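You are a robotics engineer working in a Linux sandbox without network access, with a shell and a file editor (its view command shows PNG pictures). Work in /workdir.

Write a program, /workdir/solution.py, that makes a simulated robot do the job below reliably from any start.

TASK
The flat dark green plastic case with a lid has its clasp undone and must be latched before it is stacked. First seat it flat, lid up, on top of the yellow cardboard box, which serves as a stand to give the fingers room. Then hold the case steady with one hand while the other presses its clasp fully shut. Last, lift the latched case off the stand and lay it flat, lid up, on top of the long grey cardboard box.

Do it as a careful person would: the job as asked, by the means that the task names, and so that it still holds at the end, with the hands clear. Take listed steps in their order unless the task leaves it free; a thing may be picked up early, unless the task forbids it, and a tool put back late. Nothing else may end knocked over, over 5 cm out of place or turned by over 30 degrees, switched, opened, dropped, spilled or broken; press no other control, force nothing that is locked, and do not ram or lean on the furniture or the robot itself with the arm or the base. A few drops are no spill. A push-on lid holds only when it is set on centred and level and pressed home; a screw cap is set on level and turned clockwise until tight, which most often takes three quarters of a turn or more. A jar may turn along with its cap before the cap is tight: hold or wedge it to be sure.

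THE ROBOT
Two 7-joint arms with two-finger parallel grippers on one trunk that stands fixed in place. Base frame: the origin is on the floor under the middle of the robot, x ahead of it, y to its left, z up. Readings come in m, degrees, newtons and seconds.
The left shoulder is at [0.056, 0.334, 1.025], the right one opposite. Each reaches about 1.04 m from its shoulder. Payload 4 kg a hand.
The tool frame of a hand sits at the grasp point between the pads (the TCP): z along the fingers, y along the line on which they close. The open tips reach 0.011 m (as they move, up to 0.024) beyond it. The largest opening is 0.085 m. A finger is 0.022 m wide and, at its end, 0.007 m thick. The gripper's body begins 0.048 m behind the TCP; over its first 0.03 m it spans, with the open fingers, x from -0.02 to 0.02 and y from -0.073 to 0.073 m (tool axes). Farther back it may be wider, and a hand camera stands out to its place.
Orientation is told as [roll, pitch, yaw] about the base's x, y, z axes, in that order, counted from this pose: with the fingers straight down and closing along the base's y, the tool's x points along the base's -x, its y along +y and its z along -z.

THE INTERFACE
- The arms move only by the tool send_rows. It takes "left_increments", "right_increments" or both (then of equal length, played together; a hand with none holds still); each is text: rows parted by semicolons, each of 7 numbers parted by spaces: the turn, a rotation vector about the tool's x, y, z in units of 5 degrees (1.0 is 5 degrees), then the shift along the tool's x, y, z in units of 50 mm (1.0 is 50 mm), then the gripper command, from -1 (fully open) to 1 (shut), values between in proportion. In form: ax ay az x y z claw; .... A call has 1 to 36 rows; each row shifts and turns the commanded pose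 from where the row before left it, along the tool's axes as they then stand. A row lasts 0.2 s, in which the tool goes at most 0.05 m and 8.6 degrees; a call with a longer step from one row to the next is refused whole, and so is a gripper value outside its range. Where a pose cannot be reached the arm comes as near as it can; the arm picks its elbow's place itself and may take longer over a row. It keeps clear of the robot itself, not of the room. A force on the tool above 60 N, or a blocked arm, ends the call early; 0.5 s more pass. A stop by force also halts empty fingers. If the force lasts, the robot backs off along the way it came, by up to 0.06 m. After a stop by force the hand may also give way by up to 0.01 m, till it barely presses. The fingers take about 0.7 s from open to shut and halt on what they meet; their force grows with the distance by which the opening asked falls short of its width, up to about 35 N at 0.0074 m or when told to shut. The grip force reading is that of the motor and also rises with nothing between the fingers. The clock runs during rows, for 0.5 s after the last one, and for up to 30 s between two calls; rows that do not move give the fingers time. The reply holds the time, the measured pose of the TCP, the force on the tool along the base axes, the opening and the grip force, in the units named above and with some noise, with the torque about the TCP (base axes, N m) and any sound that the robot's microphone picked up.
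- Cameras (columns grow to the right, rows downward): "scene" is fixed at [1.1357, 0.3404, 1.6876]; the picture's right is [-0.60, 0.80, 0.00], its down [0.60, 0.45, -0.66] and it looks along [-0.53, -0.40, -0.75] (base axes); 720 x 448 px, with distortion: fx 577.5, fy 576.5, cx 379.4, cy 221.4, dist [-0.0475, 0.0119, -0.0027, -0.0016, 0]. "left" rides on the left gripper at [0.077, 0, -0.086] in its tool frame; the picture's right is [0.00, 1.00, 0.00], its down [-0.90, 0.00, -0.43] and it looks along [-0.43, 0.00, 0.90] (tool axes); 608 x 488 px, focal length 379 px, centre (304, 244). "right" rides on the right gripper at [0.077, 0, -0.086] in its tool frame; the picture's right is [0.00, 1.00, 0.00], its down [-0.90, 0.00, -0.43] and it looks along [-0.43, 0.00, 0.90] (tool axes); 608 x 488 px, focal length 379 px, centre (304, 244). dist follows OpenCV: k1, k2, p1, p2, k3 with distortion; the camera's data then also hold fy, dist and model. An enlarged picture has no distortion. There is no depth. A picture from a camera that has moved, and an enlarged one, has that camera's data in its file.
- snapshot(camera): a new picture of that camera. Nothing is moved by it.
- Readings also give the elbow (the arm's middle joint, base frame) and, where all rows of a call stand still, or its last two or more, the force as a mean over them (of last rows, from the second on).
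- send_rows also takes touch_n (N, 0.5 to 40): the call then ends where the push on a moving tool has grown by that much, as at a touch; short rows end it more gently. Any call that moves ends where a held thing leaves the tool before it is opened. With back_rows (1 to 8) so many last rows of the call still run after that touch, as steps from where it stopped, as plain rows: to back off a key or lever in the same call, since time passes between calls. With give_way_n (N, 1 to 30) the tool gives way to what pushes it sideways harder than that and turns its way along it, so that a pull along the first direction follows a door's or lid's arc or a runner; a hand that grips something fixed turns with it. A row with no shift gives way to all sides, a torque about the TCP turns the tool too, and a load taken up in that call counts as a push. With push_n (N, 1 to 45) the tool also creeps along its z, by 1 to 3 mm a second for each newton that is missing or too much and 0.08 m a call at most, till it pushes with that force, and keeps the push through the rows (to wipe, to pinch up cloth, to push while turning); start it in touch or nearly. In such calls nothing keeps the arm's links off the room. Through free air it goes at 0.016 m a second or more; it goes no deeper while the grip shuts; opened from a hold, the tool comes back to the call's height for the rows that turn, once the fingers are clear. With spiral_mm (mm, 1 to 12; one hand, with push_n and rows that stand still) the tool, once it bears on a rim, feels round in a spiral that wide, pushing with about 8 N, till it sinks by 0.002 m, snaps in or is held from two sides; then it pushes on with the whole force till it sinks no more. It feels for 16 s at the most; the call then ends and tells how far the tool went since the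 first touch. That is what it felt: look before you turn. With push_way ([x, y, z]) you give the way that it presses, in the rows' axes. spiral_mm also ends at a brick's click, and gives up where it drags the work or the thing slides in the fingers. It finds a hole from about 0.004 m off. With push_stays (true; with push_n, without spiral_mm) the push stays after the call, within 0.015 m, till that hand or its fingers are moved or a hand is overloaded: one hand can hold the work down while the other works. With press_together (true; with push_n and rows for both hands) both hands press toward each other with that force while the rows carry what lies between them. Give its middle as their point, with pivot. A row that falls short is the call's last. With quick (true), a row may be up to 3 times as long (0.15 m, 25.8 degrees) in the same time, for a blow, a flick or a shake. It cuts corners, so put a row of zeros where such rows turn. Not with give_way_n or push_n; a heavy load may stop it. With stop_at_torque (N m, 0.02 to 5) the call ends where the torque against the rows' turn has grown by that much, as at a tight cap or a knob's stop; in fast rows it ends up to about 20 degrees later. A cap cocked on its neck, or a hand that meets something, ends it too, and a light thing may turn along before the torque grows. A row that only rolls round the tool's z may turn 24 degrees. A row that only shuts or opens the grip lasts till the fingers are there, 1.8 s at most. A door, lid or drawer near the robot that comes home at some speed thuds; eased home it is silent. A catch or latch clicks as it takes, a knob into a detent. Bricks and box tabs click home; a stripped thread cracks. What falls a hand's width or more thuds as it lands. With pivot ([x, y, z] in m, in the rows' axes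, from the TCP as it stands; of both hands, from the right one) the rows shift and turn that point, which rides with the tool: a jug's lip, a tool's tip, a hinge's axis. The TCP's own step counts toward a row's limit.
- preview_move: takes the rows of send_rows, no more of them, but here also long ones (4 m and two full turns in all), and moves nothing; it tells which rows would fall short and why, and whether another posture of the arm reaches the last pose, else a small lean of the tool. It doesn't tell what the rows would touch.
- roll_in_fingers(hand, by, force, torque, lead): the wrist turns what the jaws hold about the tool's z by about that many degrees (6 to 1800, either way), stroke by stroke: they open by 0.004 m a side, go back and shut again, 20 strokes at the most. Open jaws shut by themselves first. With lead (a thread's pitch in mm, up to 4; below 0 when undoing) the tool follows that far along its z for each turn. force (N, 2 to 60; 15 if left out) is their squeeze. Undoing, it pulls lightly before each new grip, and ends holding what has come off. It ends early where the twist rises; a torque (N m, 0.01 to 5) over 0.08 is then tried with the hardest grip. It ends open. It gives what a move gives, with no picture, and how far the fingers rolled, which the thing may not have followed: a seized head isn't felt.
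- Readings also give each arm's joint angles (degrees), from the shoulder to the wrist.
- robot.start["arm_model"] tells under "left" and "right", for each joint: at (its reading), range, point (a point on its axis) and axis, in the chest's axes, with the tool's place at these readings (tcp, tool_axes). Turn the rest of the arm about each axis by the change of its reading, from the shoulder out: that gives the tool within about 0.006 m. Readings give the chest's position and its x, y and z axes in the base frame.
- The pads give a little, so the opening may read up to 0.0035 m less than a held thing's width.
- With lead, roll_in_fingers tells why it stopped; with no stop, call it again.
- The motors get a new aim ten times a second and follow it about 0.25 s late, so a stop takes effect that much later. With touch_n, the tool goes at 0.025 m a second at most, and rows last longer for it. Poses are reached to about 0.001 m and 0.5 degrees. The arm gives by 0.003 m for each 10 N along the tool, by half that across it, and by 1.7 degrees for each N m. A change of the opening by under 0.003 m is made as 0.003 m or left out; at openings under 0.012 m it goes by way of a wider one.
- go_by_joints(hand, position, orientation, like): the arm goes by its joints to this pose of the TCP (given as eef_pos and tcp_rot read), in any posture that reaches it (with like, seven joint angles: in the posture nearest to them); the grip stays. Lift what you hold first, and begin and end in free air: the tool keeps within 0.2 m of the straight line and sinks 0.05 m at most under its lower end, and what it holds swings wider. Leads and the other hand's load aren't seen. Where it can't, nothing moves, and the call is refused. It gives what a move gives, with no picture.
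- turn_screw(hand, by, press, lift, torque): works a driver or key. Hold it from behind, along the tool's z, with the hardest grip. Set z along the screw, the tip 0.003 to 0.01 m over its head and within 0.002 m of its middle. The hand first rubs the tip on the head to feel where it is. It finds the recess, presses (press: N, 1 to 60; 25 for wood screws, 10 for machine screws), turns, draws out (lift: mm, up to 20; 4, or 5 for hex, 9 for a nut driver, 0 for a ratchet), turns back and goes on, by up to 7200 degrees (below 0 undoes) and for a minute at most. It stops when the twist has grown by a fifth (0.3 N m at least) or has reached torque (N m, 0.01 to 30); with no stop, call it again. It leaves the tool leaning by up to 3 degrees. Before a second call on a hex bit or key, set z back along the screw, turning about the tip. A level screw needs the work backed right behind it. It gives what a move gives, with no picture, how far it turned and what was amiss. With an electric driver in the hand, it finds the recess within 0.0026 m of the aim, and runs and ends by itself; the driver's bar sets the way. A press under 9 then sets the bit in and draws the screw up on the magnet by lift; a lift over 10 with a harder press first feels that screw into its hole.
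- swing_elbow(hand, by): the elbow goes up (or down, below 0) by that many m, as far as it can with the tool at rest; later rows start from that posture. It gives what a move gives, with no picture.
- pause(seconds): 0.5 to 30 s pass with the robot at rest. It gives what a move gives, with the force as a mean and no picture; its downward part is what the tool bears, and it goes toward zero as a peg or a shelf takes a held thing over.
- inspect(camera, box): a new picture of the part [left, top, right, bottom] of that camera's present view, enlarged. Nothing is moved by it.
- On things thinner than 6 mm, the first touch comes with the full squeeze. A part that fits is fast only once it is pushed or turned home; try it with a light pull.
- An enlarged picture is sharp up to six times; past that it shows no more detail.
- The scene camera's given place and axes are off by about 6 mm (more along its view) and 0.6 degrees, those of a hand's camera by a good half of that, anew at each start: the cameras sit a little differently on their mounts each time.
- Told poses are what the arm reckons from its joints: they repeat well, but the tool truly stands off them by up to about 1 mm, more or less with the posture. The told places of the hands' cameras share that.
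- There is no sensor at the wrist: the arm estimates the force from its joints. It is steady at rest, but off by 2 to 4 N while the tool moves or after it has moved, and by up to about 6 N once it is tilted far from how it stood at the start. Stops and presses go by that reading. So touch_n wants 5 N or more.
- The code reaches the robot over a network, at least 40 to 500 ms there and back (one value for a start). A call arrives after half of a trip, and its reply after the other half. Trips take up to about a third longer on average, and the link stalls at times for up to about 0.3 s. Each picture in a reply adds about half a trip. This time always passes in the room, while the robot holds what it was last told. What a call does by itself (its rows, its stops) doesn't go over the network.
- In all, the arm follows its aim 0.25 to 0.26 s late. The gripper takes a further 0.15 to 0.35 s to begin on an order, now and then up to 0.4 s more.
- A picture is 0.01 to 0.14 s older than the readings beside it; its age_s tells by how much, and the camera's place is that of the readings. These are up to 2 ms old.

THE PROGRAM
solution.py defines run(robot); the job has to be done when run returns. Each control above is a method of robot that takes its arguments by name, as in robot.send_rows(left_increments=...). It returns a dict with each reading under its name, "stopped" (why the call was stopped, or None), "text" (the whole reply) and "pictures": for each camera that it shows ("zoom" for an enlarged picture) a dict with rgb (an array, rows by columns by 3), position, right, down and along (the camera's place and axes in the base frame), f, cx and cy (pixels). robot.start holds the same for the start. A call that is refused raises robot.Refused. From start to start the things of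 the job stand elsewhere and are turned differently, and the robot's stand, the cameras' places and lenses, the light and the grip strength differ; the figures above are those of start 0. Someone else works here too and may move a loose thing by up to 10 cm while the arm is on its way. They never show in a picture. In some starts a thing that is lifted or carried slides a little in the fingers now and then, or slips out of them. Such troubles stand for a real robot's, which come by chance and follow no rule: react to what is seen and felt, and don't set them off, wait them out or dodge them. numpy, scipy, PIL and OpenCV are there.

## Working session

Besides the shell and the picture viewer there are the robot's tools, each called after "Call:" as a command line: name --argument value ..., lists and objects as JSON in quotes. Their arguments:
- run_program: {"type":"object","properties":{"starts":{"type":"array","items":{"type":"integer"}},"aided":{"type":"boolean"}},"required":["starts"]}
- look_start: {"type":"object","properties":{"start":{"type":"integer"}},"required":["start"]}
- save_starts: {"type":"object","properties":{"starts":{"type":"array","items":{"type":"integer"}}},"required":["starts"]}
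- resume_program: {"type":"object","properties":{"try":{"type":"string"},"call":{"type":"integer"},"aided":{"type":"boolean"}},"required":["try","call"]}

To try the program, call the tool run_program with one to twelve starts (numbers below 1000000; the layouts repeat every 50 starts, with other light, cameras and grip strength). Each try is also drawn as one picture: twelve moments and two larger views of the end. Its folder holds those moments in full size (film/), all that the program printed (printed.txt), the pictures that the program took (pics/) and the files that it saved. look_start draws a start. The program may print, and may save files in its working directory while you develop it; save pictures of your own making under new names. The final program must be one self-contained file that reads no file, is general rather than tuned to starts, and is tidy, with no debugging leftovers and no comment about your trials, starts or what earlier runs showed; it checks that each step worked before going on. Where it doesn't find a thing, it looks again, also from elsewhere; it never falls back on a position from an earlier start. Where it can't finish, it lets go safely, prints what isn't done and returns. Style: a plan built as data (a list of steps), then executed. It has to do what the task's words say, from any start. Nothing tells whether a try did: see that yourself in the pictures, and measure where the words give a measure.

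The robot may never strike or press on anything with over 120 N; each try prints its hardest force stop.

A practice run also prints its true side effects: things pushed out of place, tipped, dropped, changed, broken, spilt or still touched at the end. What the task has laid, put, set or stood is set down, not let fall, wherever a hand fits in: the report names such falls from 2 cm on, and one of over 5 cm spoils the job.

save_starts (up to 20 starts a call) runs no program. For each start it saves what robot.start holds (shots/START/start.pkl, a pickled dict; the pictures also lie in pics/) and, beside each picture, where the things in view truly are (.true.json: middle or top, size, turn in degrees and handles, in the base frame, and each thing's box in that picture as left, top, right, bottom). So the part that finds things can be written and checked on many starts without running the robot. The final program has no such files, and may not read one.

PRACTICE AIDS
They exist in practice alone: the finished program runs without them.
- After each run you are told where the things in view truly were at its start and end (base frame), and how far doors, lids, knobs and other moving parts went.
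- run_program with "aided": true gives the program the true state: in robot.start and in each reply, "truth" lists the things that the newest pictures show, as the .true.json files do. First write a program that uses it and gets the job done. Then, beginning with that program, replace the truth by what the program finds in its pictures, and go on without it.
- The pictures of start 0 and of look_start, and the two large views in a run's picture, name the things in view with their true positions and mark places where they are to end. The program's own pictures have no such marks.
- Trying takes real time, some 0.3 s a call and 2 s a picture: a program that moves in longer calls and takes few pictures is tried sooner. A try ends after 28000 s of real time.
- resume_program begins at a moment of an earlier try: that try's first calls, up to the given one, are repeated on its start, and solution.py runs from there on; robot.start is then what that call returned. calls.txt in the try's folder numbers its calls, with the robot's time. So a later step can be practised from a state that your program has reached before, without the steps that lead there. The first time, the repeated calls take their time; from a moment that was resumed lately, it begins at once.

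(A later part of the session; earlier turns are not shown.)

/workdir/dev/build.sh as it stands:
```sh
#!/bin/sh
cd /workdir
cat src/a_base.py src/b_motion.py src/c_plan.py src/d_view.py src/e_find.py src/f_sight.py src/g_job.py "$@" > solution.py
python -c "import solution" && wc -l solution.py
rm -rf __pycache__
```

Call:
run_program --starts '[1253,1271]'

```text
start 1253: the program ran to its end; ended at 175 s after 99 calls; force stops 0; side effects: none; picture: runs/040_start1253/film.png
truly, at the start (base frame, m): green parts case middle [0.719, 0.215, 0.93], turned -90.0 degrees; chipboard screw box middle [0.709, -0.112, 0.89], turned 151.0 degrees; green case clasp middle [0.655, 0.215, 0.949], turned to 70.0 degrees (shut 0.0, open 80.0); wire wool box middle [0.699, -0.393, 0.891], turned 18.0 degrees; green case lid middle [0.72, 0.215, 0.95], turned to -0.0 degrees (shut 0.0, open 170.0); coach bolt box middle [0.68, 0.235, 0.887], turned -90.0 degrees
truly, at the end (base frame, m): green parts case middle [0.705, -0.4, 0.937], turned -123.0 degrees; chipboard screw box middle [0.709, -0.112, 0.89], turned 151.0 degrees; green case clasp middle [0.658, -0.37, 0.947], turned to -0.0 degrees (shut 0.0, open 80.0); wire wool box middle [0.699, -0.393, 0.891], turned 18.0 degrees; green case lid middle [0.706, -0.401, 0.957], turned to -0.0 degrees (shut 0.0, open 170.0); spent battery tub middle [0.76, -0.69, 0.895], turned -90.0 degrees; sanding block middle [0.915, -0.525, 0.875], turned -114.0 degrees; cross screwdriver middle [0.875, -0.33, 0.875], turned 98.0 degrees; paint brush middle [0.94, -0.7, 0.868], turned 13.0 degrees; hammer middle [0.898, -0.04, 0.876], turned -93.0 degrees
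truly, parts that move: green case clasp turns from 0 (shut) to 80 (open) degrees: 70 at the start, -0 to 70 on the way, -0 at the end; green case lid turns from 0 (shut) to 170 (open) degrees: -0 at the start, -0 to -0 on the way, -0 at the end; bracket bolt turns from 0 (shut) to 200 (open) degrees: 0 at the start, 0 to 0 on the way, 0 at the end; left workbench drawer slides from 0 (shut) to 544 (open) mm: 0 at the start, 0 to 0 on the way, 0 at the end; started screw turns from 0 (shut) to 1656 (open) degrees: 0 at the start, 0 to 0 on the way, 0 at the end; ultrasonic bath power button slides from 0 (shut) to 2 (open) mm: -0 at the start, -0 to -0 on the way, -0 at the end; ultrasonic bath timer knob turns from 0 (shut) to 270 (open) degrees: 0 at the start, 0 to 0 on the way, 0 at the end; started nail slides from 0 (shut) to 24 (open) mm: 0 at the start, 0 to 0 on the way, 0 at the end
FAULT yellow [ 0.086 -0.036] 12
seen moved 77.2 12 yellow [ 0.795 -0.148] -17 -> [ 0.709 -0.111] -28
FAULT grey [ 0.078 -0.042] 0
seen moved 161.7 30 grey [ 0.776 -0.434] 18 -> [ 0.699 -0.392] 18
Done: the latched case lies on the grey box.
mount n14 [-3.2 -1.7 -2.4]; g[-32 -72  22] c0.9; rest0.6; rest0.2; g[ 36 -63  90] c0.1; g[ 36 -63  90] c0.1; press yaw -42 True; tab False; g[ 28 -66  82] c0.2; rest0.6; rest0.0
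34 views cpu 21 {}

start 1271: the program ran to its end; ended at 194 s after 104 calls; force stops 0; side effects: none; picture: runs/040_start1271/film.png
truly, at the start (base frame, m): green parts case middle [0.719, 0.165, 0.93], turned -90.0 degrees; chipboard screw box middle [0.692, -0.055, 0.89], turned 145.0 degrees; green case clasp middle [0.655, 0.165, 0.949], turned to 70.0 degrees (shut 0.0, open 80.0); wire wool box middle [0.78, -0.537, 0.891], turned -92.0 degrees; green case lid middle [0.72, 0.165, 0.95], turned to -0.0 degrees (shut 0.0, open 170.0); coach bolt box middle [0.68, 0.185, 0.887], turned -90.0 degrees; big nut middle [0.65, 0.48, 0.864], turned -50.0 degrees
truly, at the end (base frame, m): green parts case middle [0.772, -0.541, 0.937], turned 165.0 degrees; chipboard screw box middle [0.692, -0.055, 0.89], turned 145.0 degrees; green case clasp middle [0.786, -0.488, 0.947], turned to -0.0 degrees (shut 0.0, open 80.0); wire wool box middle [0.78, -0.537, 0.891], turned -92.0 degrees; green case lid middle [0.772, -0.543, 0.957], turned to -0.0 degrees (shut 0.0, open 170.0); spent battery tub middle [0.76, -0.74, 0.895], turned -90.0 degrees; cross screwdriver middle [0.875, -0.38, 0.875], turned 98.0 degrees; sanding block middle [0.915, -0.575, 0.875], turned -114.0 degrees; paint brush middle [0.94, -0.75, 0.868], turned 13.0 degrees; hammer middle [0.898, -0.09, 0.876], turned -93.0 degrees
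truly, parts that move: green case clasp turns from 0 (shut) to 80 (open) degrees: 70 at the start, -0 to 70 on the way, -0 at the end; green case lid turns from 0 (shut) to 170 (open) degrees: -0 at the start, -0 to -0 on the way, -0 at the end; bracket bolt turns from 0 (shut) to 200 (open) degrees: 0 at the start, 0 to 0 on the way, 0 at the end; started nail slides from 0 (shut) to 24 (open) mm: 0 at the start, 0 to 0 on the way, 0 at the end; left workbench drawer slides from 0 (shut) to 544 (open) mm: 0 at the start, 0 to 0 on the way, 0 at the end; started screw turns from 0 (shut) to 1656 (open) degrees: 0 at the start, 0 to 0 on the way, 0 at the end; ultrasonic bath power button slides from 0 (shut) to 2 (open) mm: -0 at the start, -0 to -0 on the way, -0 at the end; right workbench drawer slides from 0 (shut) to 544 (open) mm: 0 at the start, 0 to 0 on the way, 0 at the end
seen moved 65.9 10 tub [ 0.776 -0.735] 6 -> [ 0.744 -0.746] -81
FAULT yellow [ 0.042 -0.031] 4
seen moved 76.5 12 yellow [ 0.731 -0.088] -31 -> [ 0.689 -0.055] -37
FAULT grey [ 0.048 -0.036] -8
seen moved 174.9 31 grey [ 0.824 -0.573] 80 -> [ 0.776 -0.538] 88
Done: the latched case lies on the grey box.
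mount n13 [  0.2  -1.2 -11.6]; g[-32 -69  15] c0.9; rest0.1; rest0.1; g[ 36 -63  90] c0.0; g[ 36 -63  90] c0.0; press yaw -45 True; tab False; g[ 16 -66 105] c0.1; rest0.0; rest0.2
35 views cpu 21 {}
```

View /workdir/runs/040_start1271/film.png

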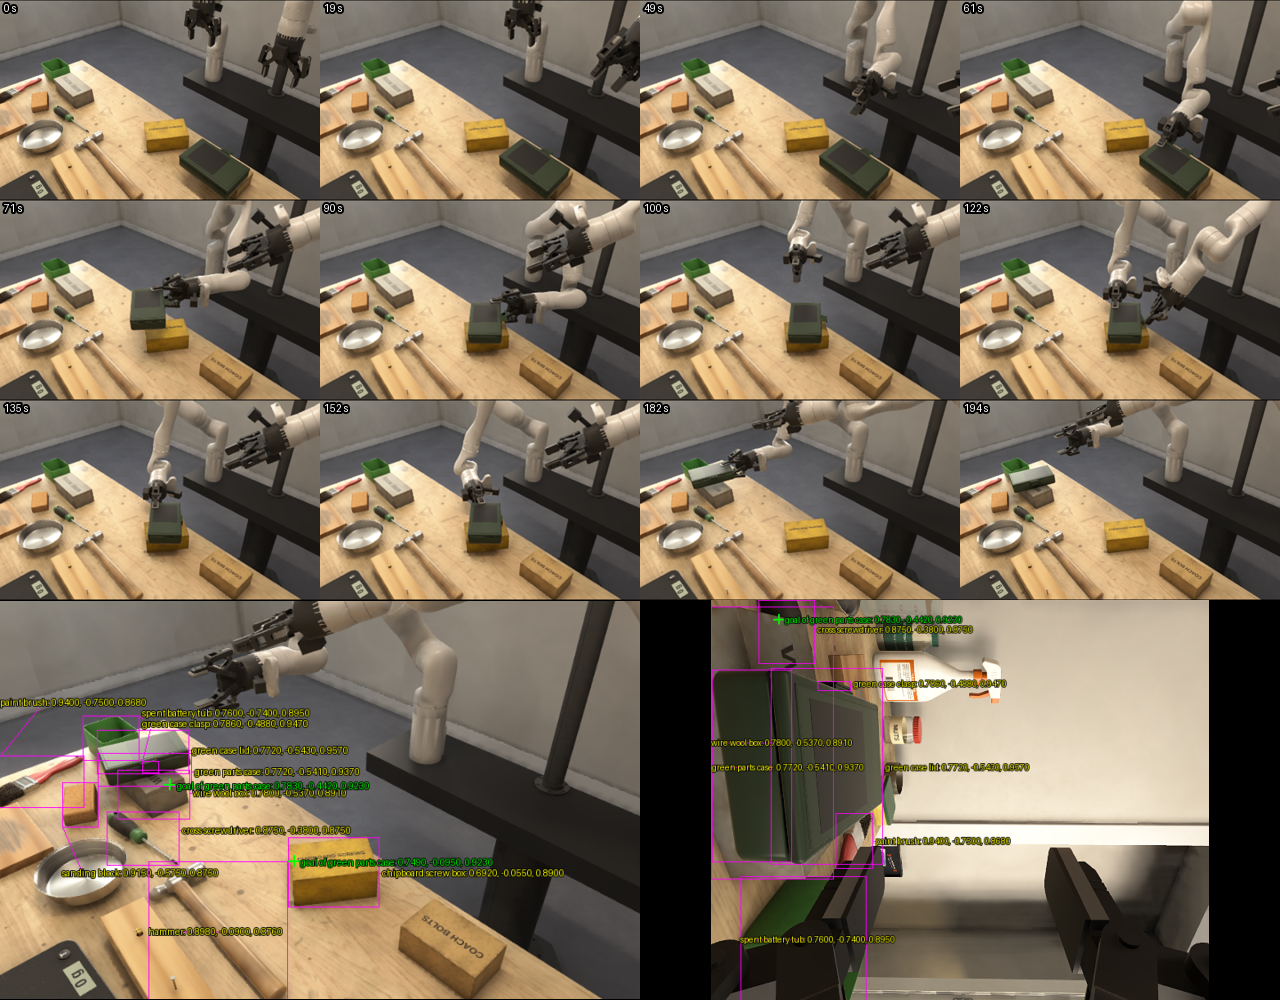

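View /workdir/start0/pics/000_scene.png

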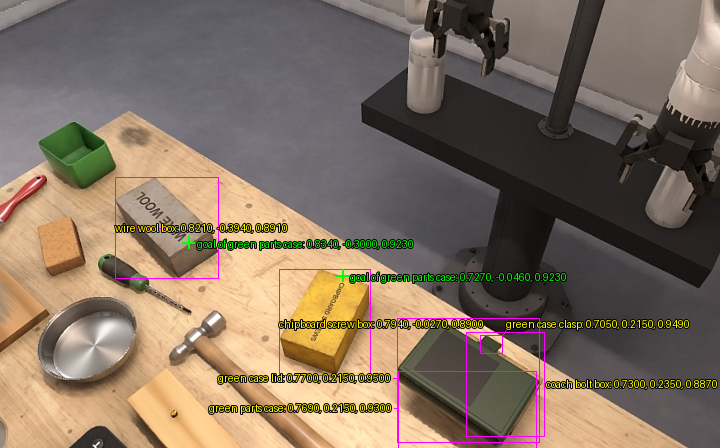

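```bash
cd /workdir && dev/build.sh dev/log.py
```

```text
1405 solution.py
```

Call:
run_program --starts '[41002,52306,63409,74513,85617,96720,107824,118928]'

```text
start 41002: the program ran to its end; ended at 161 s after 93 calls; force stops 0; side effects: none; picture: runs/041_start41002/film.png
truly, at the start (base frame, m): green parts case middle [0.719, 0.165, 0.93], turned -90.0 degrees; chipboard screw box middle [0.696, -0.075, 0.89], turned -129.0 degrees; green case clasp middle [0.655, 0.165, 0.949], turned to 70.0 degrees (shut 0.0, open 80.0); wire wool box middle [0.709, -0.409, 0.891], turned -115.0 degrees
truly, at the end (base frame, m): green parts case middle [0.702, -0.405, 0.937], turned 130.0 degrees; chipboard screw box middle [0.696, -0.075, 0.89], turned -129.0 degrees; green case clasp middle [0.744, -0.37, 0.947], turned to -0.0 degrees (shut 0.0, open 80.0); wire wool box middle [0.709, -0.409, 0.891], turned -115.0 degrees; green case lid middle [0.701, -0.406, 0.957], turned to -0.0 degrees (shut 0.0, open 170.0); cross screwdriver middle [0.875, -0.38, 0.875], turned 98.0 degrees; hammer middle [0.898, -0.09, 0.876], turned -93.0 degrees
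truly, parts that move: green case clasp turns from 0 (shut) to 80 (open) degrees: 70 at the start, -0 to 70 on the way, -0 at the end; green case lid turns from 0 (shut) to 170 (open) degrees: -0 at the start, -0 to -0 on the way, -0 at the end; bracket bolt turns from 0 (shut) to 200 (open) degrees: 0 at the start, 0 to 0 on the way, 0 at the end; started nail slides from 0 (shut) to 24 (open) mm: 0 at the start, 0 to 0 on the way, 0 at the end; left workbench drawer slides from 0 (shut) to 544 (open) mm: 0 at the start, 0 to 0 on the way, 0 at the end; started screw turns from 0 (shut) to 1656 (open) degrees: 0 at the start, 0 to 0 on the way, 0 at the end; ultrasonic bath power button slides from 0 (shut) to 2 (open) mm: -0 at the start, -0 to -0 on the way, -0 at the end; right workbench drawer slides from 0 (shut) to 544 (open) mm: 0 at the start, 0 to 0 on the way, 0 at the end
seen moved 41.0 5 tub [ 0.762 -0.792] 87 -> [ 0.764 -0.742] -84
Done: the latched case lies on the grey box.
mount n12 [-0.9 -3.   8.3]; g[-32 -69  15] c0.8; rest0.6; g[ 36 -63  98] c0.0; g[ 36 -63  98] c0.0; press yaw -52 True; tab False; g[ 24 -66 105] c0.0; rest0.0
31 views cpu 22 {}

start 52306: the program ran to its end; ended at 176 s after 93 calls; force stops 0; side effects: none; picture: runs/041_start52306/film.png
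truly, at the start (base frame, m): green parts case middle [0.719, 0.265, 0.93], turned -90.0 degrees; chipboard screw box middle [0.681, -0.03, 0.89], turned -112.0 degrees; green case clasp middle [0.655, 0.265, 0.949], turned to 70.0 degrees (shut 0.0, open 80.0); wire wool box middle [0.668, -0.349, 0.891], turned -56.0 degrees; green case lid middle [0.72, 0.265, 0.95], turned to -0.0 degrees (shut 0.0, open 170.0); coach bolt box middle [0.68, 0.285, 0.887], turned -90.0 degrees; big nut middle [0.65, 0.58, 0.864], turned -50.0 degrees
truly, at the end (base frame, m): green parts case middle [0.66, -0.353, 0.937], turned -158.0 degrees; chipboard screw box middle [0.681, -0.03, 0.89], turned -112.0 degrees; green case clasp middle [0.639, -0.303, 0.947], turned to -0.0 degrees (shut 0.0, open 80.0); wire wool box middle [0.668, -0.349, 0.891], turned -56.0 degrees; green case lid middle [0.66, -0.355, 0.957], turned to -0.0 degrees (shut 0.0, open 170.0); spent battery tub middle [0.76, -0.64, 0.895], turned -90.0 degrees; cross screwdriver middle [0.875, -0.28, 0.875], turned 98.0 degrees; sanding block middle [0.915, -0.475, 0.875], turned -114.0 degrees
truly, parts that move: green case clasp turns from 0 (shut) to 80 (open) degrees: 70 at the start, -0 to 70 on the way, -0 at the end; green case lid turns from 0 (shut) to 170 (open) degrees: -0 at the start, -0 to -0 on the way, -0 at the end; bracket bolt turns from 0 (shut) to 200 (open) degrees: 0 at the start, 0 to 0 on the way, 0 at the end; started nail slides from 0 (shut) to 24 (open) mm: 0 at the start, 0 to 0 on the way, 0 at the end; left workbench drawer slides from 0 (shut) to 544 (open) mm: 0 at the start, 0 to 0 on the way, 0 at the end; ultrasonic bath power button slides from 0 (shut) to 2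 (open) mm: -0 at the start, -0 to -0 on the way, -0 at the end; ultrasonic bath timer knob turns from 0 (shut) to 270 (open) degrees: 0 at the start, 0 to 0 on the way, 0 at the end; started screw turns from 0 (shut) to 1656 (open) degrees: 0 at the start, 0 to 0 on the way, 0 at the end
11.0 left hand out of reach, approached as far as the arm can: row 15 (row 15: the arm would meet the other arm; short by 0.023 m and 0
seen moved 71.5 10 tub [ 0.753 -0.601] 85 -> [ 0.763 -0.642] -89
Done: the latched case lies on the grey box.
mount n14 [ 1.7  0.5 -5. ]; g[-32 -72  15] c0.9; rest0.6; g[ 36 -60  90] c0.0; g[ 36 -60  90] c0.0; press yaw -45 True; tab False; g[ 12 -69  98] c0.2; rest0.0
31 views cpu 18 {}

start 63409: the program ran to its end; ended at 155 s after 94 calls; force stops 0; side effects: none; picture: runs/041_start63409/film.png
truly, at the start (base frame, m): green parts case middle [0.719, 0.215, 0.93], turned -90.0 degrees; chipboard screw box middle [0.693, -0.059, 0.89], turned 101.0 degrees; green case clasp middle [0.655, 0.215, 0.949], turned to 70.0 degrees (shut 0.0, open 80.0); wire wool box middle [0.71, -0.322, 0.891], turned -100.0 degrees; green case lid middle [0.72, 0.215, 0.95], turned to -0.0 degrees (shut 0.0, open 170.0); coach bolt box middle [0.68, 0.235, 0.887], turned -90.0 degrees
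truly, at the end (base frame, m): green parts case middle [0.705, -0.321, 0.937], turned -146.0 degrees; chipboard screw box middle [0.693, -0.059, 0.89], turned 101.0 degrees; green case clasp middle [0.674, -0.276, 0.947], turned to -0.0 degrees (shut 0.0, open 80.0); wire wool box middle [0.71, -0.322, 0.891], turned -100.0 degrees; green case lid middle [0.705, -0.322, 0.957], turned to -0.0 degrees (shut 0.0, open 170.0); cross screwdriver middle [0.875, -0.33, 0.875], turned 98.0 degrees; spent battery tub middle [0.76, -0.69, 0.895], turned -90.0 degrees; sanding block middle [0.915, -0.525, 0.875], turned -114.0 degrees; hammer middle [0.898, -0.04, 0.876], turned -93.0 degrees
truly, parts that move: green case clasp turns from 0 (shut) to 80 (open) degrees: 70 at the start, -0 to 70 on the way, -0 at the end; green case lid turns from 0 (shut) to 170 (open) degrees: -0 at the start, -0 to -0 on the way, -0 at the end; bracket bolt turns from 0 (shut) to 200 (open) degrees: 0 at the start, 0 to 0 on the way, 0 at the end; started nail slides from 0 (shut) to 24 (open) mm: 0 at the start, 0 to 0 on the way, 0 at the end; left workbench drawer slides from 0 (shut) to 544 (open) mm: 0 at the start, 0 to 0 on the way, 0 at the end; started screw turns from 0 (shut) to 1656 (open) degrees: 0 at the start, 0 to 0 on the way, 0 at the end; ultrasonic bath power button slides from 0 (shut) to 2 (open) mm: -0 at the start, -0 to -0 on the way, -0 at the end; right workbench drawer slides from 0 (shut) to 544 (open) mm: 0 at the start, 0 to 0 on the way, 0 at the end
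Done: the latched case lies on the grey box.
mount n15 [ 1.5 -2.3  3.1]; g[-32 -69  15] c0.9; rest0.6; g[ 32 -66  82] c0.1; g[ 32 -66  82] c0.1; press yaw -37 True; tab False; g[-36 -66  90] c0.3; rest0.0
31 views cpu 18 {}

start 74513: the program ran to its end; ended at 169 s after 94 calls; force stops 0; side effects: none; picture: runs/041_start74513/film.png
truly, at the start (base frame, m): green parts case middle [0.719, 0.265, 0.93], turned -90.0 degrees; chipboard screw box middle [0.725, -0.036, 0.89], turned -78.0 degrees; green case clasp middle [0.655, 0.265, 0.949], turned to 70.0 degrees (shut 0.0, open 80.0); wire wool box middle [0.739, -0.283, 0.891], turned 53.0 degrees; green case lid middle [0.72, 0.265, 0.95], turned to -0.0 degrees (shut 0.0, open 170.0); coach bolt box middle [0.68, 0.285, 0.887], turned -90.0 degrees; big nut middle [0.65, 0.58, 0.864], turned -50.0 degrees
truly, at the end (base frame, m): green parts case middle [0.736, -0.276, 0.937], turned 160.0 degrees; chipboard screw box middle [0.725, -0.036, 0.89], turned -78.0 degrees; green case clasp middle [0.755, -0.224, 0.947], turned to -0.0 degrees (shut 0.0, open 80.0); wire wool box middle [0.739, -0.283, 0.891], turned 53.0 degrees; green case lid middle [0.736, -0.277, 0.957], turned to -0.0 degrees (shut 0.0, open 170.0); cross screwdriver middle [0.875, -0.28, 0.875], turned 98.0 degrees; hammer middle [0.898, 0.01, 0.876], turned -93.0 degrees; steel parts dish middle [1.0, -0.25, 0.881], turned -90.0 degrees; started screw middle [1.0, -0.04, 0.902], turned to 0.0 degrees (shut 0.0, open 1656.0)
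truly, parts that move: green case clasp turns from 0 (shut) to 80 (open) degrees: 70 at the start, -0 to 70 on the way, -0 at the end; green case lid turns from 0 (shut) to 170 (open) degrees: -0 at the start, -0 to -0 on the way, -0 at the end; bracket bolt turns from 0 (shut) to 200 (open) degrees: 0 at the start, 0 to 0 on the way, 0 at the end; started nail slides from 0 (shut) to 24 (open) mm: 0 at the start, 0 to 0 on the way, 0 at the end; left workbench drawer slides from 0 (shut) to 544 (open) mm: 0 at the start, 0 to 0 on the way, 0 at the end; started screw turns from 0 (shut) to 1656 (open) degrees: 0 at the start, 0 to 0 on the way, 0 at the end; ultrasonic bath power button slides from 0 (shut) to 2 (open) mm: -0 at the start, -0 to -0 on the way, -0 at the end; right workbench drawer slides from 0 (shut) to 544 (open) mm: 0 at the start, 0 to 0 on the way, 0 at the end
Done: the latched case lies on the grey box.
mount n15 [-0.2 -2.   2. ]; g[-32 -72  15] c0.9; rest0.6; g[ 36 -63  90] c0.0; g[ 36 -63  90] c0.0; press yaw -40 True; tab False; g[-36 -66  90] c0.3; rest0.0
31 views cpu 20 {}

start 85617: the program ran to its end; ended at 163 s after 98 calls; force stops 0; side effects: none; picture: runs/041_start85617/film.png
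truly, at the start (base frame, m): green parts case middle [0.769, 0.265, 0.93], turned -90.0 degrees; chipboard screw box middle [0.805, 0.053, 0.89], turned -73.0 degrees; green case clasp middle [0.705, 0.265, 0.949], turned to 70.0 degrees (shut 0.0, open 80.0); wire wool box middle [0.711, -0.199, 0.891], turned 109.0 degrees; coach bolt box middle [0.73, 0.285, 0.887], turned -90.0 degrees; green case lid middle [0.77, 0.265, 0.95], turned to -0.0 degrees (shut 0.0, open 170.0)
truly, at the end (base frame, m): green parts case middle [0.706, -0.201, 0.937], turned -118.0 degrees; chipboard screw box middle [0.805, 0.053, 0.89], turned -73.0 degrees; green case clasp middle [0.657, -0.176, 0.947], turned to -0.0 degrees (shut 0.0, open 80.0); wire wool box middle [0.711, -0.199, 0.891], turned 109.0 degrees; green case lid middle [0.707, -0.202, 0.957], turned to -0.0 degrees (shut 0.0, open 170.0); cross screwdriver middle [0.925, -0.28, 0.875], turned 98.0 degrees; spent battery tub middle [0.81, -0.64, 0.895], turned -90.0 degrees
truly, parts that move: green case clasp turns from 0 (shut) to 80 (open) degrees: 70 at the start, -0 to 70 on the way, -0 at the end; green case lid turns from 0 (shut) to 170 (open) degrees: -0 at the start, -0 to -0 on the way, -0 at the end; bracket bolt turns from 0 (shut) to 200 (open) degrees: 0 at the start, 0 to 0 on the way, 0 at the end; started nail slides from 0 (shut) to 24 (open) mm: 0 at the start, 0 to 0 on the way, 0 at the end; started screw turns from 0 (shut) to 1656 (open) degrees: 0 at the start, 0 to 0 on the way, 0 at the end; left workbench drawer slides from 0 (shut) to 544 (open) mm: 0 at the start, 0 to 0 on the way, 0 at the end; ultrasonic bath power button slides from 0 (shut) to 2 (open) mm: -0 at the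 start, -0 to -0 on the way, -0 at the end; right workbench drawer slides from 0 (shut) to 544 (open) mm: 0 at the start, 0 to 0 on the way, 0 at the end
Done: the latched case lies on the grey box.
mount n15 [ 2.6 -0.6  0.3]; g[-28 -75  45] c1.9; rest0.3; g[ 36 -66  90] c0.1; g[ 36 -66  90] c0.1; press yaw -75 True; tab False; g[-28 -69  68] c0.1; rest0.1; rest0.0
32 views cpu 20 {}

start 96720: the program ran to its end; ended at 194 s after 118 calls; force stops 0; side effects: none; picture: runs/041_start96720/film.png
truly, at the start (base frame, m): green parts case middle [0.669, 0.265, 0.93], turned -90.0 degrees; chipboard screw box middle [0.608, 0.016, 0.89], turned -90.0 degrees; green case clasp middle [0.605, 0.265, 0.949], turned to 70.0 degrees (shut 0.0, open 80.0); wire wool box middle [0.598, -0.292, 0.891], turned -177.0 degrees; green case lid middle [0.67, 0.265, 0.95], turned to -0.0 degrees (shut 0.0, open 170.0); coach bolt box middle [0.63, 0.285, 0.887], turned -90.0 degrees
truly, at the end (base frame, m): green parts case middle [0.594, -0.296, 0.937], turned -82.0 degrees; chipboard screw box middle [0.608, 0.016, 0.89], turned -90.0 degrees; green case clasp middle [0.54, -0.304, 0.947], turned to -0.0 degrees (shut 0.0, open 80.0); wire wool box middle [0.598, -0.292, 0.891], turned -177.0 degrees; green case lid middle [0.596, -0.296, 0.957], turned to -0.0 degrees (shut 0.0, open 170.0); spent battery tub middle [0.71, -0.64, 0.895], turned -90.0 degrees; cross screwdriver middle [0.825, -0.28, 0.875], turned 98.0 degrees; sanding block middle [0.865, -0.475, 0.875], turned -114.0 degrees
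truly, parts that move: green case clasp turns from 0 (shut) to 80 (open) degrees: 70 at the start, -0 to 70 on the way, -0 at the end; green case lid turns from 0 (shut) to 170 (open) degrees: -0 at the start, -0 to -0 on the way, -0 at the end; bracket bolt turns from 0 (shut) to 200 (open) degrees: 0 at the start, 0 to 0 on the way, 0 at the end; started nail slides from 0 (shut) to 24 (open) mm: 0 at the start, 0 to 0 on the way, 0 at the end; left workbench drawer slides from 0 (shut) to 544 (open) mm: 0 at the start, 0 to 0 on the way, 0 at the end; started screw turns from 0 (shut) to 1656 (open) degrees: 0 at the start, 0 to 0 on the way, 0 at the end; ultrasonic bath power button slides from 0 (shut) to 2 (open) mm: -0 at the start, -0 to -0 on the way, -0 at the end; right workbench drawer slides from 0 (shut) to 544 (open) mm: 0 at the start, 0 to 0 on the way, 0 at the end
Done: the latched case lies on the grey box.
mount n14 [-1.1 -3.1 -1.3]; g[-32 -72  22] c1.0; rest3.3; g[ 32 -75  60] c2.6; g[-32 -69  60] c0.2; rest0.9; g[ 36 -66  90] c0.1; g[ 36 -66  90] c0.1; press yaw -90 True; tab False; g[-32 -69  52] c0.2; rest0.1
40 views cpu 29 {}

start 107824: the program ran to its end; ended at 187 s after 98 calls; force stops 0; side effects: none; picture: runs/041_start107824/film.png
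truly, at the start (base frame, m): green parts case middle [0.719, 0.215, 0.93], turned -90.0 degrees; chipboard screw box middle [0.75, -0.1, 0.89], turned 175.0 degrees; green case clasp middle [0.655, 0.215, 0.949], turned to 70.0 degrees (shut 0.0, open 80.0); wire wool box middle [0.662, -0.304, 0.891], turned 6.0 degrees; green case lid middle [0.72, 0.215, 0.95], turned to -0.0 degrees (shut 0.0, open 170.0); coach bolt box middle [0.68, 0.235, 0.887], turned -90.0 degrees
truly, at the end (base frame, m): green parts case middle [0.661, -0.308, 0.937], turned -88.0 degrees; chipboard screw box middle [0.75, -0.1, 0.89], turned 175.0 degrees; green case clasp middle [0.606, -0.31, 0.947], turned to -0.0 degrees (shut 0.0, open 80.0); wire wool box middle [0.662, -0.304, 0.891], turned 6.0 degrees; green case lid middle [0.662, -0.308, 0.957], turned to -0.0 degrees (shut 0.0, open 170.0); spent battery tub middle [0.76, -0.69, 0.895], turned -90.0 degrees; cross screwdriver middle [0.875, -0.33, 0.875], turned 98.0 degrees; sanding block middle [0.915, -0.525, 0.875], turned -114.0 degrees
truly, parts that move: green case clasp turns from 0 (shut) to 80 (open) degrees: 70 at the start, -0 to 70 on the way, -0 at the end; green case lid turns from 0 (shut) to 170 (open) degrees: -0 at the start, -0 to -0 on the way, -0 at the end; bracket bolt turns from 0 (shut) to 200 (open) degrees: 0 at the start, 0 to 0 on the way, 0 at the end; started nail slides from 0 (shut) to 24 (open) mm: 0 at the start, 0 to 0 on the way, 0 at the end; started screw turns from 0 (shut) to 1656 (open) degrees: 0 at the start, 0 to 0 on the way, 0 at the end; left workbench drawer slides from 0 (shut) to 544 (open) mm: 0 at the start, 0 to 0 on the way, 0 at the end; ultrasonic bath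 power button slides from 0 (shut) to 2 (open) mm: -0 at the start, -0 to -0 on the way, -0 at the end; right workbench drawer slides from 0 (shut) to 544 (open) mm: 0 at the start, 0 to 0 on the way, 0 at the end
Done: the latched case lies on the grey box.
mount n15 [ 0.9 -0.6  0.7]; g[-28 -75  45] c2.0; rest1.7; g[ 36 -66  75] c0.4; g[ 36 -66  75] c0.4; press yaw -84 True; tab False; g[-28 -72  52] c0.3; rest0.0
31 views cpu 19 {}

start 118928: the program ran to its end; ended at 160 s after 90 calls; force stops 0; side effects: none; picture: runs/041_start118928/film.png
truly, at the start (base frame, m): green parts case middle [0.769, 0.265, 0.93], turned -90.0 degrees; chipboard screw box middle [0.751, -0.015, 0.89], turned 127.0 degrees; green case clasp middle [0.705, 0.265, 0.949], turned to 70.0 degrees (shut 0.0, open 80.0); wire wool box middle [0.751, -0.325, 0.891], turned -46.0 degrees; green case lid middle [0.77, 0.265, 0.95], turned to -0.0 degrees (shut 0.0, open 170.0); coach bolt box middle [0.73, 0.285, 0.887], turned -90.0 degrees
truly, at the end (base frame, m): green parts case middle [0.744, -0.329, 0.937], turned -150.0 degrees; chipboard screw box middle [0.751, -0.015, 0.89], turned 127.0 degrees; green case clasp middle [0.716, -0.281, 0.947], turned to -0.0 degrees (shut 0.0, open 80.0); wire wool box middle [0.751, -0.325, 0.891], turned -46.0 degrees; green case lid middle [0.745, -0.33, 0.957], turned to -0.0 degrees (shut 0.0, open 170.0); spent battery tub middle [0.81, -0.64, 0.895], turned -90.0 degrees; cross screwdriver middle [0.925, -0.28, 0.875], turned 98.0 degrees; sanding block middle [0.965, -0.475, 0.875], turned -114.0 degrees; hammer middle [0.948, 0.01, 0.876], turned -93.0 degrees
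truly, parts that move: green case clasp turns from 0 (shut) to 80 (open) degrees: 70 at the start, -0 to 70 on the way, -0 at the end; green case lid turns from 0 (shut) to 170 (open) degrees: -0 at the start, -0 to -0 on the way, -0 at the end; bracket bolt turns from 0 (shut) to 200 (open) degrees: 0 at the start, 0 to 0 on the way, 0 at the end; started nail slides from 0 (shut) to 24 (open) mm: 0 at the start, 0 to 0 on the way, 0 at the end; left workbench drawer slides from 0 (shut) to 544 (open) mm: 0 at the start, 0 to 0 on the way, 0 at the end; started screw turns from 0 (shut) to 1656 (open) degrees: 0 at the start, 0 to 0 on the way, 0 at the end; ultrasonic bath power button slides from 0 (shut) to 2 (open) mm: -0 at the start, -0 to -0 on the way, -0 at the end; ultrasonic bath timer knob turns from 0 (shut) to 270 (open) degrees: 0 at the start, 0 to 0 on the way, 0 at the end
Done: the latched case lies on the grey box.
mount n14 [-2.   0.5 -0.8]; g[-32 -72  15] c0.9; rest0.3; g[ 36 -63  90] c0.0; g[ 36 -63  90] c0.0; press yaw -55 True; tab False; g[ 16 -66 105] c0.0; rest0.0
31 views cpu 19 {}
```

```bash
cd /workdir && dev/build.sh && grep -n -i -E "open\(|pickle|truth|debug|trial|import " solution.py; tail -5 solution.py; md5sum solution.py
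```

```text
1339 solution.py
6:from dataclasses import dataclass, replace
8:import cv2
9:import numpy as np
10:from scipy.optimize import least_squares
11:from scipy.spatial.transform import Rotation
        else:
            job.give_up()
            print("Not done: " + "; ".join(aim for aim, _, _ in PLAN[number:]) + ".")
            return
    print("Done: the latched case lies on the grey box.")
111722d65cbca483bc1fdf5a758fbb83  solution.py
```

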